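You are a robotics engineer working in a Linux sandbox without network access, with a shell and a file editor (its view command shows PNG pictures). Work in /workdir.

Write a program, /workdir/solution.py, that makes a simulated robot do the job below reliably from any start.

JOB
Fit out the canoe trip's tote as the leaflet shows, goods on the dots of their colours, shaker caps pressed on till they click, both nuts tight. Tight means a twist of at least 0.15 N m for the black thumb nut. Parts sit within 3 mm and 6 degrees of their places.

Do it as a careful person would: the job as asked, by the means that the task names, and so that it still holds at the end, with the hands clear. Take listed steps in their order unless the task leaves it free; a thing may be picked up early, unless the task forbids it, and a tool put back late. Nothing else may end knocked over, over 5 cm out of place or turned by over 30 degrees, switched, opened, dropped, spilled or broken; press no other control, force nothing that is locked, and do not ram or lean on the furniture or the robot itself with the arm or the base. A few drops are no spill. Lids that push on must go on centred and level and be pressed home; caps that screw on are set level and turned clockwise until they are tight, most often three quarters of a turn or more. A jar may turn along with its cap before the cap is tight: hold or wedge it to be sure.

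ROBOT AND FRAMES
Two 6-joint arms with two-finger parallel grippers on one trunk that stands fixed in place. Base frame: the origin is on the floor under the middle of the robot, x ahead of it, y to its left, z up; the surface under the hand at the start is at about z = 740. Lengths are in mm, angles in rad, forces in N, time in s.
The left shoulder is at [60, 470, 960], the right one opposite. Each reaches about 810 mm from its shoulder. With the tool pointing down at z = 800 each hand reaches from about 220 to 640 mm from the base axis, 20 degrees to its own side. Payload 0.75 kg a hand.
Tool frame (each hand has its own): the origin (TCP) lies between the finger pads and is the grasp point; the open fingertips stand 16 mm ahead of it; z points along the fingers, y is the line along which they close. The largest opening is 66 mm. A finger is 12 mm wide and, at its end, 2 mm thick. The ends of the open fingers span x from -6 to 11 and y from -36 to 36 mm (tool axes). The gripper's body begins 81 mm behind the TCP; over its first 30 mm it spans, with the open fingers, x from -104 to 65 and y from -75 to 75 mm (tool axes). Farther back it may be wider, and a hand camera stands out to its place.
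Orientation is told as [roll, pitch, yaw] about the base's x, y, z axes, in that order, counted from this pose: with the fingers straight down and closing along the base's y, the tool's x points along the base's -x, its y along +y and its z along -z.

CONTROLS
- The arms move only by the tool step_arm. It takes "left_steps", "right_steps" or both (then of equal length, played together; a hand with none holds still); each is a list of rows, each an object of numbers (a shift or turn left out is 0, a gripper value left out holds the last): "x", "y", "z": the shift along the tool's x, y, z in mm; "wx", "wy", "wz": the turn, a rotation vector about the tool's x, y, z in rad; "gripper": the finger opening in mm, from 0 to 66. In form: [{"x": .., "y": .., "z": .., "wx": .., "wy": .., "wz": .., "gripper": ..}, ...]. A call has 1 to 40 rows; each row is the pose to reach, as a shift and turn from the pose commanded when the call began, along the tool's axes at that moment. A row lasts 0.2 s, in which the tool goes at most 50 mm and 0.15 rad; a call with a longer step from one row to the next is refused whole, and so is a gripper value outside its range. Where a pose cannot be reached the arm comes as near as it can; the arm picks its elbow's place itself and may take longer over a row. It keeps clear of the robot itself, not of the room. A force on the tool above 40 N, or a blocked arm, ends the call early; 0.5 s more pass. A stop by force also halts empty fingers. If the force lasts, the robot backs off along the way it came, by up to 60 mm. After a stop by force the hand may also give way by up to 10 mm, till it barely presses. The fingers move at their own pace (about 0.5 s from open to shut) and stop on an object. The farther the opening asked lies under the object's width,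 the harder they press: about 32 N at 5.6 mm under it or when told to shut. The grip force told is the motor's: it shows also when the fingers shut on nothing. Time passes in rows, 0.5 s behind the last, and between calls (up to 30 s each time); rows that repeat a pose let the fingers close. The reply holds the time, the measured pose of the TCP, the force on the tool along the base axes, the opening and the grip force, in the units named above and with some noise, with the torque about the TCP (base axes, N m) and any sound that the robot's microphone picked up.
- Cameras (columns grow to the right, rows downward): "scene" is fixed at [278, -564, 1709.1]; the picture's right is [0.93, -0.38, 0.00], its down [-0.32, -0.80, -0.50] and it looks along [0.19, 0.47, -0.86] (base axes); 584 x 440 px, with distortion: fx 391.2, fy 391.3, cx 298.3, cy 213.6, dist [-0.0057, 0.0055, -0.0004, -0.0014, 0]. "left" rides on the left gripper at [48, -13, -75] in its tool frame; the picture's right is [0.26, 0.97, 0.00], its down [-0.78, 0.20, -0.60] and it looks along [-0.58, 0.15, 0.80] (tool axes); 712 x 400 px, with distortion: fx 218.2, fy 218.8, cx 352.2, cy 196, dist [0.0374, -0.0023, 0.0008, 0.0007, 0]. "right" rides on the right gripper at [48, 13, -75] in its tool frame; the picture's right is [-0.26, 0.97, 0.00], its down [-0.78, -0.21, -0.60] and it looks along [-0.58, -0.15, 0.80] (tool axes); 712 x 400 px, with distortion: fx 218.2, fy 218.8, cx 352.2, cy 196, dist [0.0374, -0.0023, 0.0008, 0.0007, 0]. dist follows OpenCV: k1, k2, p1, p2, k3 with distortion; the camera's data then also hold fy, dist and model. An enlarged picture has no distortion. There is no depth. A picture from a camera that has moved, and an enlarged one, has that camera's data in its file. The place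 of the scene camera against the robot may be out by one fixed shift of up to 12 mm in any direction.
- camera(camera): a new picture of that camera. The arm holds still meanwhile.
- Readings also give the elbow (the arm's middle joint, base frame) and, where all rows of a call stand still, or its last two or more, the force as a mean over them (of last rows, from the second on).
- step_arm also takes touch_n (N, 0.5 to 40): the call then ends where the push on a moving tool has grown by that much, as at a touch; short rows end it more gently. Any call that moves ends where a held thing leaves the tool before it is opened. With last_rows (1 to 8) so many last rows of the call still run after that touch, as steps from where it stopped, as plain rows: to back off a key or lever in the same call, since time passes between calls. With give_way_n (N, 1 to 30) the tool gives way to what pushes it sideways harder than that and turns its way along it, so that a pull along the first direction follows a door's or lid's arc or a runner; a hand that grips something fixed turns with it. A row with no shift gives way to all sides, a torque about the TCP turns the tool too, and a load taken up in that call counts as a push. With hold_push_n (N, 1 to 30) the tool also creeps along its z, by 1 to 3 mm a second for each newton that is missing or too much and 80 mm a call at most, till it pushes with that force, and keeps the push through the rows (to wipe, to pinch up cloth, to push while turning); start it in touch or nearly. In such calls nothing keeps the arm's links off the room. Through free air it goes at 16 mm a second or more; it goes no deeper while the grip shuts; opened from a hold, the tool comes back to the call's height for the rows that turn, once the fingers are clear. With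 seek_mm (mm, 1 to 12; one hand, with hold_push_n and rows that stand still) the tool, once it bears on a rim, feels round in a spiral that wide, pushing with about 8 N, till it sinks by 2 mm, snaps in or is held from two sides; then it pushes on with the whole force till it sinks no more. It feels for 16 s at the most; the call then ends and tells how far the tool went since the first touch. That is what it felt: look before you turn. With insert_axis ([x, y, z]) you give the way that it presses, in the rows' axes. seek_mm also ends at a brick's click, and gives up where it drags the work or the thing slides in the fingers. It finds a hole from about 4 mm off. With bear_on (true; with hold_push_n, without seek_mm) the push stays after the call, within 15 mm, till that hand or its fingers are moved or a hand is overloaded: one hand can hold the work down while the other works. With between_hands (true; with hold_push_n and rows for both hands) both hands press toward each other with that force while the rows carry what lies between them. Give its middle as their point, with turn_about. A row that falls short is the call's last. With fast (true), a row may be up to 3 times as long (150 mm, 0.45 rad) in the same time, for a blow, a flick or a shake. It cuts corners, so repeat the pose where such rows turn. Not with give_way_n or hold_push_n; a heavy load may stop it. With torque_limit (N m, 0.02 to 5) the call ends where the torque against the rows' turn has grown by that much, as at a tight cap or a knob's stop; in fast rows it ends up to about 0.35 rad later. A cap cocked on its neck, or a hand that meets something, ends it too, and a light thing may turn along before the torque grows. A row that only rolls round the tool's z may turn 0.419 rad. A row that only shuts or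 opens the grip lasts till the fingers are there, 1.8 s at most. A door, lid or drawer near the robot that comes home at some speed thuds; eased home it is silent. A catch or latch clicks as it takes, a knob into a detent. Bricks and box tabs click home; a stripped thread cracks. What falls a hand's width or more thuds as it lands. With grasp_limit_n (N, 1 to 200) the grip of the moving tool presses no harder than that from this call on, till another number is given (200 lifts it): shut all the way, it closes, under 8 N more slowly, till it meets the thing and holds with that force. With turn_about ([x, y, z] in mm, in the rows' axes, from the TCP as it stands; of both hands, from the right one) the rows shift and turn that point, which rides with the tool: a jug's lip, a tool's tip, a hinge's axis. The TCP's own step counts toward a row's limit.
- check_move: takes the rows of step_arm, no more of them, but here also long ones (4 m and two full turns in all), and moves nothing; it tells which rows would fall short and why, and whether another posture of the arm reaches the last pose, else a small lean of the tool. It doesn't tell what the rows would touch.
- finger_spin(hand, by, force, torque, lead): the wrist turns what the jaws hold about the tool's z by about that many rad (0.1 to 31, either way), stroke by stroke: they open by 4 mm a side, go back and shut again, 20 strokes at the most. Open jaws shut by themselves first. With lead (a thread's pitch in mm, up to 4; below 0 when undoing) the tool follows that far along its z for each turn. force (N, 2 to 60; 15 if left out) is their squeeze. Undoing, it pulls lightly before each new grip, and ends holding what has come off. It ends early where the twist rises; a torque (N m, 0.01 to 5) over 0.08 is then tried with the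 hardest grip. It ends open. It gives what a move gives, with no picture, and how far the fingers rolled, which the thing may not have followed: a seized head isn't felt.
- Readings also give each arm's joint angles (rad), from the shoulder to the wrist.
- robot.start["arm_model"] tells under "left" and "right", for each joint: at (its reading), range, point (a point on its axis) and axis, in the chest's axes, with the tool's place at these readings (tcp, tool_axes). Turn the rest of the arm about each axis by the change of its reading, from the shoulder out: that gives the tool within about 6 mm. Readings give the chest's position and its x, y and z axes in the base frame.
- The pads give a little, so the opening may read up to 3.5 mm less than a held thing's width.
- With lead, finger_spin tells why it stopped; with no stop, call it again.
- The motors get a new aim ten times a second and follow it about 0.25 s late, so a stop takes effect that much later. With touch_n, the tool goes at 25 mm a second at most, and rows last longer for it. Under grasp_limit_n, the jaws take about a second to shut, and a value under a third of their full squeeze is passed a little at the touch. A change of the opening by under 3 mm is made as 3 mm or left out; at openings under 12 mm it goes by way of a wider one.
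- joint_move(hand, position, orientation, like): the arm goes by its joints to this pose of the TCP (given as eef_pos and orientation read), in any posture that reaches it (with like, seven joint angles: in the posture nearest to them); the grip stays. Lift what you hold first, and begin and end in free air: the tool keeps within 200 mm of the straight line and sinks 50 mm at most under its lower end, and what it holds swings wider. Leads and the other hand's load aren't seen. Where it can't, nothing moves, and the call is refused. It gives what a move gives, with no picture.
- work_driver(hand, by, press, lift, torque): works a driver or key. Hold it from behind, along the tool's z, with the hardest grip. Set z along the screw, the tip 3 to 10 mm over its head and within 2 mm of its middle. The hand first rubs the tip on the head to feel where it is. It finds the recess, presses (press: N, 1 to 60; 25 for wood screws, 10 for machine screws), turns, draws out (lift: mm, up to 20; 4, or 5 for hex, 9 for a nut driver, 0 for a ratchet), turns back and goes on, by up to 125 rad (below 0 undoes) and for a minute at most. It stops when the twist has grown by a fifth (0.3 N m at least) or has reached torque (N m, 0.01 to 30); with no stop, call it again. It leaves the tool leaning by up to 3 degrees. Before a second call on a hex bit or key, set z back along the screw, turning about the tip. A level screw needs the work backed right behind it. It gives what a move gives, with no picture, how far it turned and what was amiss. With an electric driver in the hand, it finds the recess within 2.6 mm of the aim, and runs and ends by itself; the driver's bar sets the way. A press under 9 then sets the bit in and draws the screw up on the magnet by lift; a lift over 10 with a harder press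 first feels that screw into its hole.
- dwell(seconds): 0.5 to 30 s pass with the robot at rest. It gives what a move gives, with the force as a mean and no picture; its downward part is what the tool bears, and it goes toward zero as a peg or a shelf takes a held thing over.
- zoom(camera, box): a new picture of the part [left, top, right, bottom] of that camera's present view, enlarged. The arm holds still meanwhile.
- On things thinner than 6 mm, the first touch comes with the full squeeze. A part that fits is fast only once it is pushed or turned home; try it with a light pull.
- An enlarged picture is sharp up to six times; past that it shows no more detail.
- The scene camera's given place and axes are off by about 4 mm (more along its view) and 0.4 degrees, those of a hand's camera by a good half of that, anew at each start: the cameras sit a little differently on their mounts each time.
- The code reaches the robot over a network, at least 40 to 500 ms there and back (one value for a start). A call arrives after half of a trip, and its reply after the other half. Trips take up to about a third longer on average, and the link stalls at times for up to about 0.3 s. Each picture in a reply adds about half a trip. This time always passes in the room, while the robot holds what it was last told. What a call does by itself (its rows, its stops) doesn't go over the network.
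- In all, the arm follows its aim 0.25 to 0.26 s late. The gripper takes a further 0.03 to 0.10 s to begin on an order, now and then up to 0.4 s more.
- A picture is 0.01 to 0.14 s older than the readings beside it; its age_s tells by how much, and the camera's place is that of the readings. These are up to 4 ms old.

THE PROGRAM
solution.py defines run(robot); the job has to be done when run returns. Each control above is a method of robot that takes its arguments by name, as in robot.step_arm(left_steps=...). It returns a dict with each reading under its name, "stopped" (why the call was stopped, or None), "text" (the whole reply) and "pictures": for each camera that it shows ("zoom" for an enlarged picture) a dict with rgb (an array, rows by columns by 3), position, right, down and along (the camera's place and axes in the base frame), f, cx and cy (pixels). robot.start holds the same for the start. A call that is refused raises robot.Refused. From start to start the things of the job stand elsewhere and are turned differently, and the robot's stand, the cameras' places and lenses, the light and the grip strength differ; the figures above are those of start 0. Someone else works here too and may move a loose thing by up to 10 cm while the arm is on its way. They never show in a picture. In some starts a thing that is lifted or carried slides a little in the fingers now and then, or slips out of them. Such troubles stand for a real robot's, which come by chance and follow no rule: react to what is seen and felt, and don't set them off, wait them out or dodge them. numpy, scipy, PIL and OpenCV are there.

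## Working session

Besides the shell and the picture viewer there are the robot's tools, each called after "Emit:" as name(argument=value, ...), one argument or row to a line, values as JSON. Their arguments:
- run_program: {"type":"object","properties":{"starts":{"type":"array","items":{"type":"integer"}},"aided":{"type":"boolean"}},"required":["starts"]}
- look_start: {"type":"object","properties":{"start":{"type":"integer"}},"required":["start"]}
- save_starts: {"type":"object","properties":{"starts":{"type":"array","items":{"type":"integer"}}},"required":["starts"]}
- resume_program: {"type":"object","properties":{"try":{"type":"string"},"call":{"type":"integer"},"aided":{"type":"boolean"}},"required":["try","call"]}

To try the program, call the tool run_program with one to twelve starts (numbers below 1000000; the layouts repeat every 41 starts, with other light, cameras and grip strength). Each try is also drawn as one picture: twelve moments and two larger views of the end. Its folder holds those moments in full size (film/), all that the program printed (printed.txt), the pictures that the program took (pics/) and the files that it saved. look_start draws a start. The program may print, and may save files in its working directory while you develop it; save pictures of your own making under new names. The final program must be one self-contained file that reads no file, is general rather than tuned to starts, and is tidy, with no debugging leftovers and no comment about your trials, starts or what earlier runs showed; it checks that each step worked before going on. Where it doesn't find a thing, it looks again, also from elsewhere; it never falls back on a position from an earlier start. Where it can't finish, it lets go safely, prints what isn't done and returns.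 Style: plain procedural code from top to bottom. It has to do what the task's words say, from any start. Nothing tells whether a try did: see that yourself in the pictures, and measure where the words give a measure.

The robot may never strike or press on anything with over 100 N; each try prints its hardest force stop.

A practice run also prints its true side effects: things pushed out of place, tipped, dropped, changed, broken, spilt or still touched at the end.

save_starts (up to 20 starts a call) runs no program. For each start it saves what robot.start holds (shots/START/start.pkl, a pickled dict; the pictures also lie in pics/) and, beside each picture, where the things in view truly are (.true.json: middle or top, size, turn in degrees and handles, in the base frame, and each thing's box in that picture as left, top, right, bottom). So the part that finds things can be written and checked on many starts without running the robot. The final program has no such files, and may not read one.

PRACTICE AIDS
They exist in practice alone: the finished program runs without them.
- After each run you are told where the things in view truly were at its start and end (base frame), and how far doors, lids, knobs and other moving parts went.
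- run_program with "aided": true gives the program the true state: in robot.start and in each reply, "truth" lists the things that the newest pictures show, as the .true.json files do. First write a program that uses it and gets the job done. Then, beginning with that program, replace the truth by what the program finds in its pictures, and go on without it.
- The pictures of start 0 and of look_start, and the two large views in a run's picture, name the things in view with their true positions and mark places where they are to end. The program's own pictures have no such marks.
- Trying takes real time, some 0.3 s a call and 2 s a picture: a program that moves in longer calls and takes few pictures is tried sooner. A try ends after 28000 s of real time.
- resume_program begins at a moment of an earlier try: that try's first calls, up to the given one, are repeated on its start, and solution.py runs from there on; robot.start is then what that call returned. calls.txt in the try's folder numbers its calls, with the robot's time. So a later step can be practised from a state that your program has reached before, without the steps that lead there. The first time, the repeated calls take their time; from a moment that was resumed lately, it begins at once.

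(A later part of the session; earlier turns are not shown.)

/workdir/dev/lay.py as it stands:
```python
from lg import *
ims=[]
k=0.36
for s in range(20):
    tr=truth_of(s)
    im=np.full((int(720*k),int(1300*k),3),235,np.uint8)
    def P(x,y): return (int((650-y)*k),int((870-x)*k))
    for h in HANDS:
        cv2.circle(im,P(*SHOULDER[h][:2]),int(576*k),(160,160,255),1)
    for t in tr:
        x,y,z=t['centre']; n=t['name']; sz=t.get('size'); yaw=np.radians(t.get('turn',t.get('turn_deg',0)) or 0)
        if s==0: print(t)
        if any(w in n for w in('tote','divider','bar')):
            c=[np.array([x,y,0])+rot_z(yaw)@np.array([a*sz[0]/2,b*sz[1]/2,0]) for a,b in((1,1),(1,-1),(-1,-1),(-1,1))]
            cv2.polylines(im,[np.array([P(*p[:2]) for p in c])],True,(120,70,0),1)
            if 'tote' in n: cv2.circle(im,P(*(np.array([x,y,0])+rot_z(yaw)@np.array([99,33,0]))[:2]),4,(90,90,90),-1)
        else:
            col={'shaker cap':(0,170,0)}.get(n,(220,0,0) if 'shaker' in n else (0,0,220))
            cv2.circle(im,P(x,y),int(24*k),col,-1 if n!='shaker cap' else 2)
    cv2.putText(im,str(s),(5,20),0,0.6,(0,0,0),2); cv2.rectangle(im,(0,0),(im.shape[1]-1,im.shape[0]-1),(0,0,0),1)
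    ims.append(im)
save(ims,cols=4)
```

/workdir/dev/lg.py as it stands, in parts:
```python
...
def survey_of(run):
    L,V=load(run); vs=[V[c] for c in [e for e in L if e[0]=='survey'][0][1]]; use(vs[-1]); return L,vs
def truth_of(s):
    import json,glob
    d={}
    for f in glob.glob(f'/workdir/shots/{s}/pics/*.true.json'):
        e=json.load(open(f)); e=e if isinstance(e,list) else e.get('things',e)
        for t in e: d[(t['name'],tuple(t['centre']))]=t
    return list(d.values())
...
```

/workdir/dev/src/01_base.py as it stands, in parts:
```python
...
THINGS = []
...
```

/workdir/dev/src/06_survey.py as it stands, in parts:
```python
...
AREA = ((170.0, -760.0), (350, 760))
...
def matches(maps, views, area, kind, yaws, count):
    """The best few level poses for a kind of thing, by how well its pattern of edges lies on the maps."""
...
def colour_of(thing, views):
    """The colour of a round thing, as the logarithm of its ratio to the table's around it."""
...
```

View /workdir/pics/a.png

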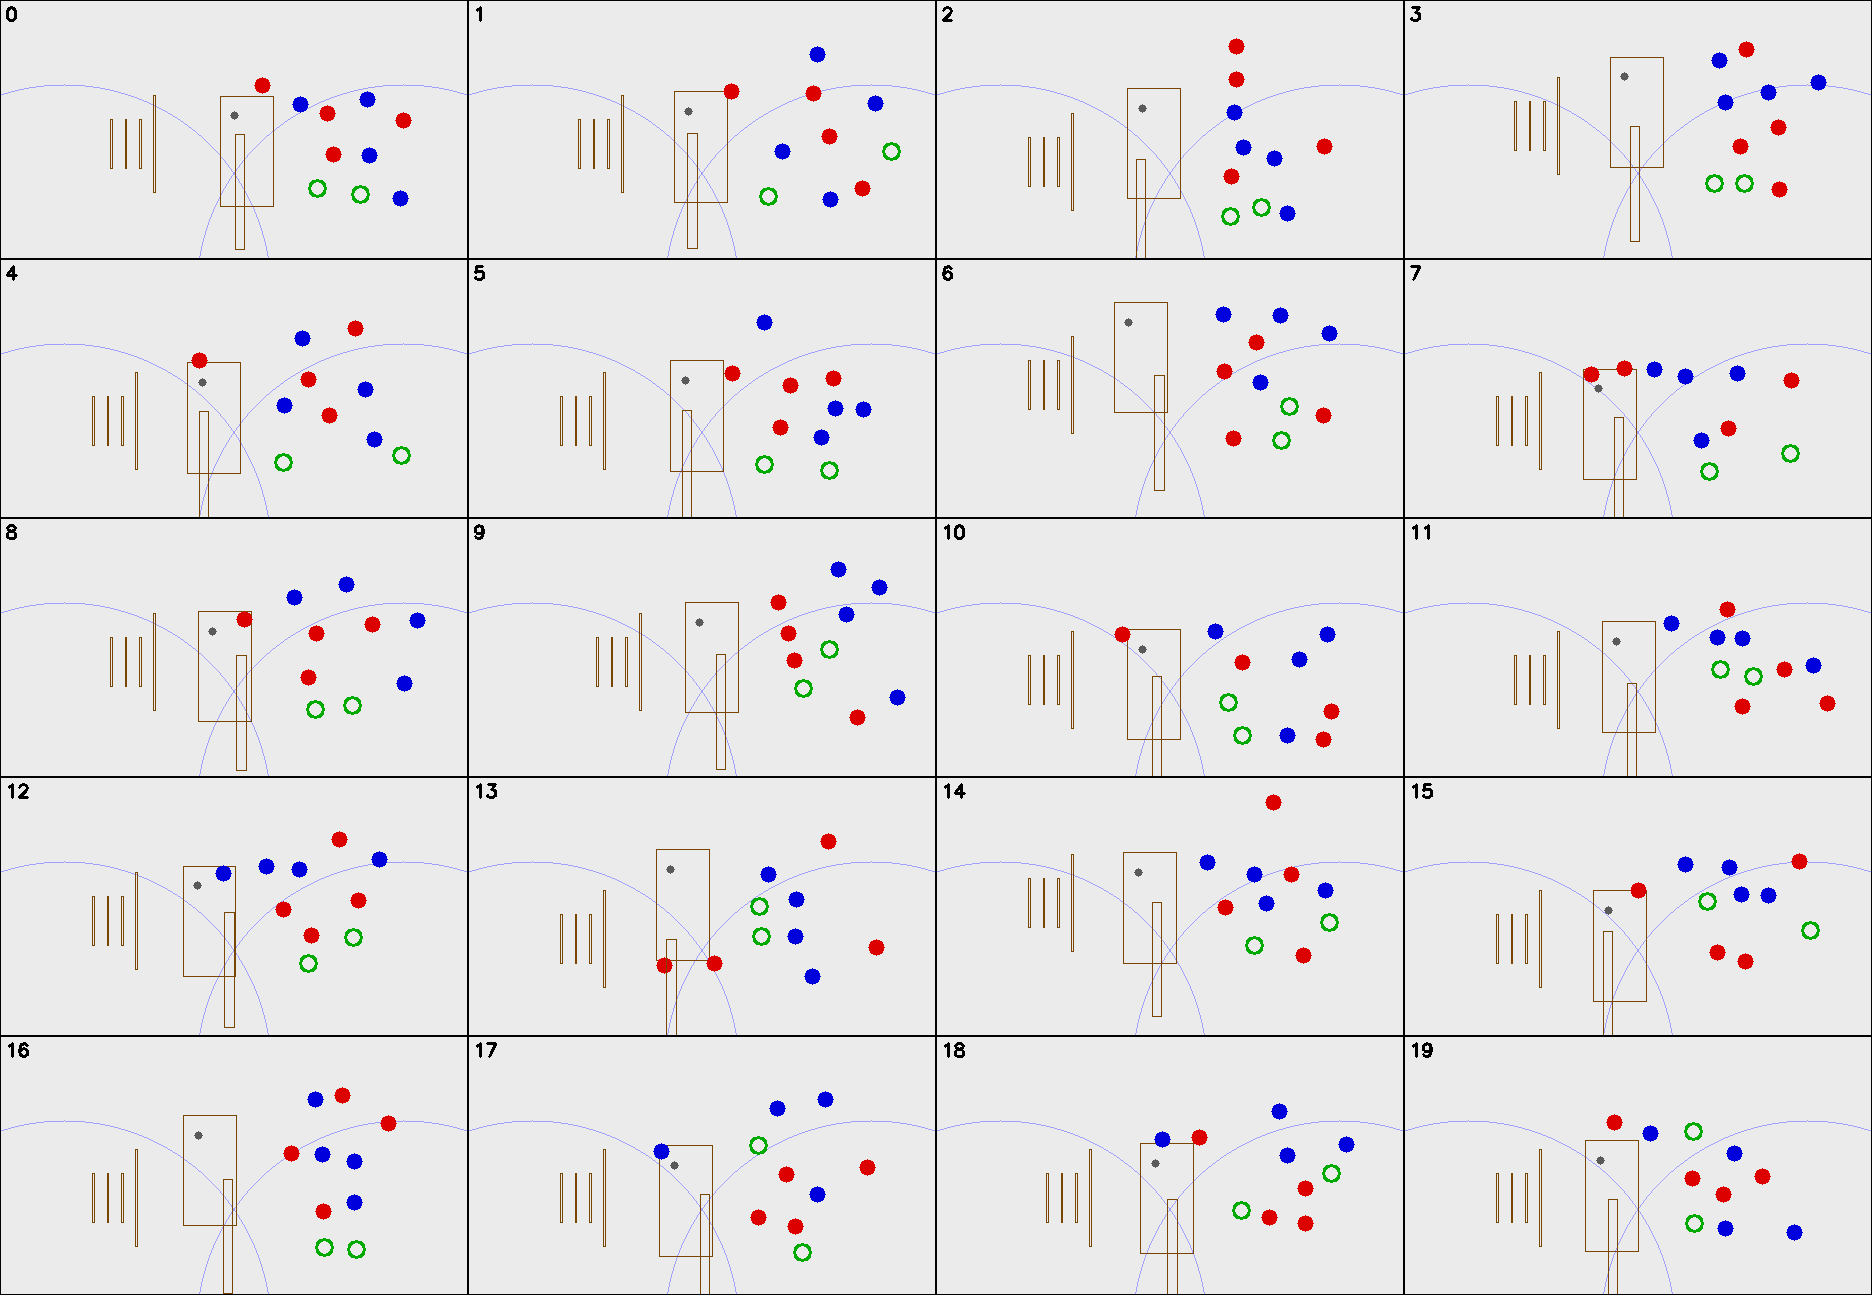

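```bash
cd /workdir/dev; sed -i "s/t.get('turn',t.get('turn_deg',0))/t.get('yaw',0)/; s/if s==0: print(t)/pass/" lay.py; python3 -W ignore lay.py; python3 - <<'EOF'
import sys; sys.path.insert(0,'/workdir/dev')
from lg import *
for s in range(20):
    tr=truth_of(s)
    g=lambda n:[t for t in tr if n in t['name']]
    print(s,[(t['centre'][:2],t.get('yaw')) for t in g('tote')+g('bar')+g('long')])
EOF
```

```text
0 [([449.0, -35.0], -88.0), ([336.0, -17.0], -92.0), ([470.0, 220.0], 0.0)]
1 [([462.0, 4.0], 88.0), ([339.0, 26.0], -95.0), ([470.0, 220.0], 0.0)]
2 [([471.0, 44.0], 49.0), ([268.0, 80.0], -86.0), ([420.0, 270.0], 0.0)]
3 [([558.0, 4.0], 127.0), ([360.0, 8.0], -96.0), ([520.0, 220.0], 0.0)]
4 [([429.0, 55.0], -91.0), ([286.0, 84.0], 93.0), ([420.0, 270.0], 0.0)]
5 [([434.0, 13.0], -91.0), ([290.0, 42.0], 88.0), ([420.0, 270.0], 0.0)]
6 [([596.0, 81.0], 106.0), ([386.0, 29.0], 102.0), ([520.0, 270.0], 0.0)]
7 [([410.0, 77.0], -86.0), ([271.0, 52.0], -87.0), ([420.0, 270.0], 0.0)]
8 [([457.0, 26.0], -92.0), ([329.0, -21.0], -89.0), ([470.0, 220.0], 0.0)]
9 [([482.0, -27.0], 82.0), ([332.0, -52.0], -88.0), ([470.0, 170.0], 0.0)]
10 [([407.0, 44.0], 93.0), ([269.0, 37.0], -89.0), ([420.0, 270.0], 0.0)]
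11 [([428.0, 26.0], -86.0), ([250.0, 17.0], -90.0), ([420.0, 220.0], 0.0)]
12 [([469.0, 68.0], -87.0), ([334.0, 13.0], -85.0), ([470.0, 270.0], 0.0)]
13 [([514.0, 54.0], 86.0), ([259.0, 85.0], -93.0), ([420.0, 270.0], 0.0)]
14 [([506.0, 55.0], -90.0), ([363.0, 37.0], -88.0), ([520.0, 270.0], 0.0)]
15 [([401.0, 50.0], -91.0), ([280.0, 84.0], -93.0), ([420.0, 270.0], 0.0)]
16 [([496.0, 66.0], 91.0), ([313.0, 16.0], 92.0), ([420.0, 270.0], 0.0)]
17 [([412.0, 44.0], -88.0), ([270.0, -9.0], -85.0), ([420.0, 270.0], 0.0)]
18 [([418.0, 8.0], -88.0), ([255.0, -7.0], -87.0), ([420.0, 220.0], 0.0)]
19 [([425.0, 72.0], -79.0), ([255.0, 69.0], -88.0), ([420.0, 270.0], 0.0)]
```

View /workdir/pics/a.png

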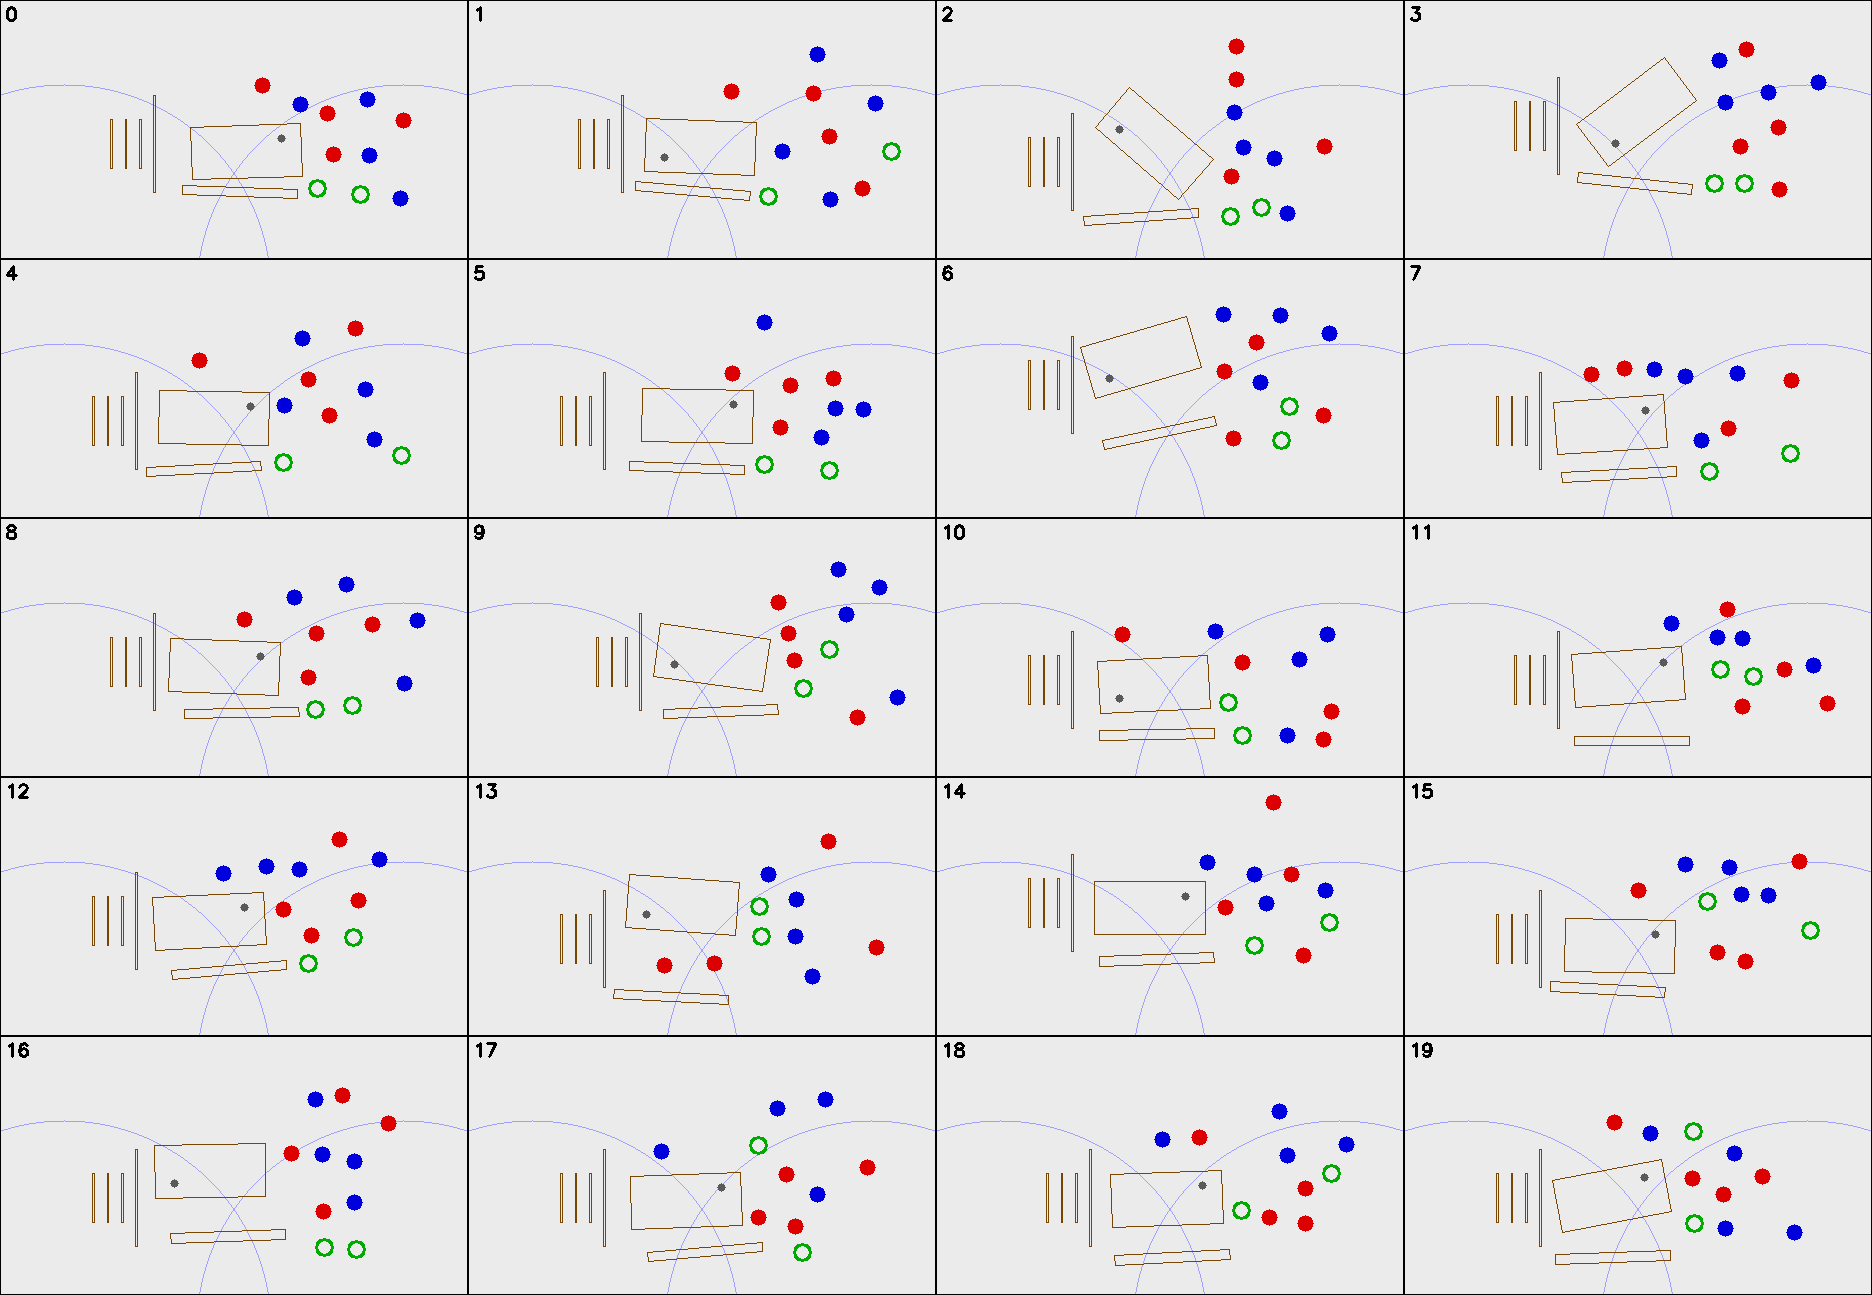

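```bash
cd /workdir/dev; cat > sv2.py <<'EOF'
from lg import *
import time
out={}
for s in range(10):
    L,vs=survey_of(f'014_start{s}'); tr=truth_of(s); maps={}
    found=[]
    for kind,n in (('flask',3),('shaker',4),('tin',1),('cap',4),('nut',2)):
        m=matches(maps,vs,AREA,kind,[0],n+8); k=0
        for sc,T in m:
            if k==n: break
            if any(np.hypot(*(t['pose'][:2,3]-T[:2,3]))<35 for t in found): continue
            near=min(tr,key=lambda t:np.hypot(*(np.array(t['centre'][:2])-T[:2,3]))); d=np.hypot(*(np.array(near['centre'][:2])-T[:2,3]))
            t={'kind':kind,'pose':T,'name':near['name'] if d<22 and kind!='nut' else kind+'?','sc':sc}; found.append(t); k+=1
    THINGS.extend(found)
    for t in found:
        out.setdefault(t['name'],[]).append((s,t['sc'],*colour_of(t,vs),*t['pose'][:2,3]))
np.set_printoptions(suppress=True,linewidth=150)
for n,v in out.items():
    v=np.array(v); print(n,len(v),'score',v[:,1].min().round(2),'mean',v[:,2:5].mean(0).round(2),'sd',v[:,2:5].std(0).round(2), 'chroma sd',(v[:,2:5]-v[:,2:5].mean(1,keepdims=True)).std(0).round(2))
print(np.round(out['nut?'],2))
EOF
time python3 -W ignore sv2.py
```

```text
soap flask 10 score 0.59 mean [-0.63 -0.31 -0.02] sd [0.09 0.08 0.07] chroma sd [0.03 0.02 0.02]
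syrup flask 10 score 0.57 mean [ 0.11 -0.39 -0.92] sd [0.08 0.07 0.13] chroma sd [0.06 0.02 0.07]
oil flask 10 score 0.56 mean [ 0.17  0.02 -0.8 ] sd [0.07 0.08 0.1 ] chroma sd [0.03 0.02 0.05]
chili shaker 10 score 0.64 mean [-0.15 -0.94 -1.02] sd [0.08 0.16 0.17] chroma sd [0.09 0.04 0.05]
salt shaker 10 score 0.62 mean [ 0.04  0.01 -0.02] sd [0.07 0.08 0.08] chroma sd [0.01 0.   0.01]
cinnamon shaker 10 score 0.5 mean [-0.28 -0.71 -1.02] sd [0.06 0.1  0.17] chroma sd [0.07 0.01 0.08]
pepper shaker 10 score 0.58 mean [-0.96 -0.99 -1.  ] sd [0.14 0.15 0.15] chroma sd [0.02 0.01 0.02]
match tin 10 score 0.53 mean [-0.34 -0.34 -0.35] sd [0.03 0.03 0.03] chroma sd [0.01 0.   0.01]
cap? 20 score 0.61 mean [-0.73 -0.2  -0.54] sd [0.1  0.04 0.07] chroma sd [0.04 0.04 0.01]
shaker cap 20 score 0.63 mean [-0.68 -0.19 -0.51] sd [0.14 0.05 0.1 ] chroma sd [0.05 0.05 0.01]
nut? 20 score 0.59 mean [-0.75 -0.78 -0.75] sd [0.1  0.11 0.11] chroma sd [0.01 0.   0.01]
[[  0.     0.71  -0.7   -0.73  -0.71 562.   134.  ]
 [  0.     0.65  -0.82  -0.88  -0.89 354.   454.  ]
 [  1.     0.7   -0.86  -0.91  -0.89 420.   498.  ]
 [  1.     0.64  -0.66  -0.71  -0.7  320.   328.  ]
 [  2.     0.67  -0.82  -0.85  -0.82 384.   526.  ]
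 [  2.     0.59  -0.61  -0.59  -0.54 260.   284.  ]
 [  3.     0.68  -0.79  -0.84  -0.81 382.   276.  ]
 [  3.     0.67  -0.57  -0.6   -0.57 654.   342.  ]
 [  4.     0.72  -0.86  -0.87  -0.85 578.   474.  ]
 [  4.     0.63  -0.62  -0.65  -0.63 294.   378.  ]
 [  5.     0.7   -0.77  -0.81  -0.79 534.   226.  ]
 [  5.     0.62  -0.57  -0.61  -0.6  256.   530.  ]
 [  6.     0.72  -0.77  -0.78  -0.76 374.   400.  ]
 [  6.     0.64  -0.71  -0.72  -0.69 702.   354.  ]
 [  7.     0.7   -0.72  -0.73  -0.7  522.   414.  ]
 [  7.     0.65  -0.74  -0.76  -0.76 310.   380.  ]
 [  8.     0.71  -0.73  -0.76  -0.74 672.   144.  ]
 [  8.     0.68  -0.77  -0.81  -0.79 362.   386.  ]
 [  9.     0.7   -0.92  -0.96  -0.93 532.   400.  ]
 [  9.     0.68  -0.89  -0.93  -0.9  460.   366.  ]]
real	0m26.615s
user	0m26.809s
sys	0m1.740s
```

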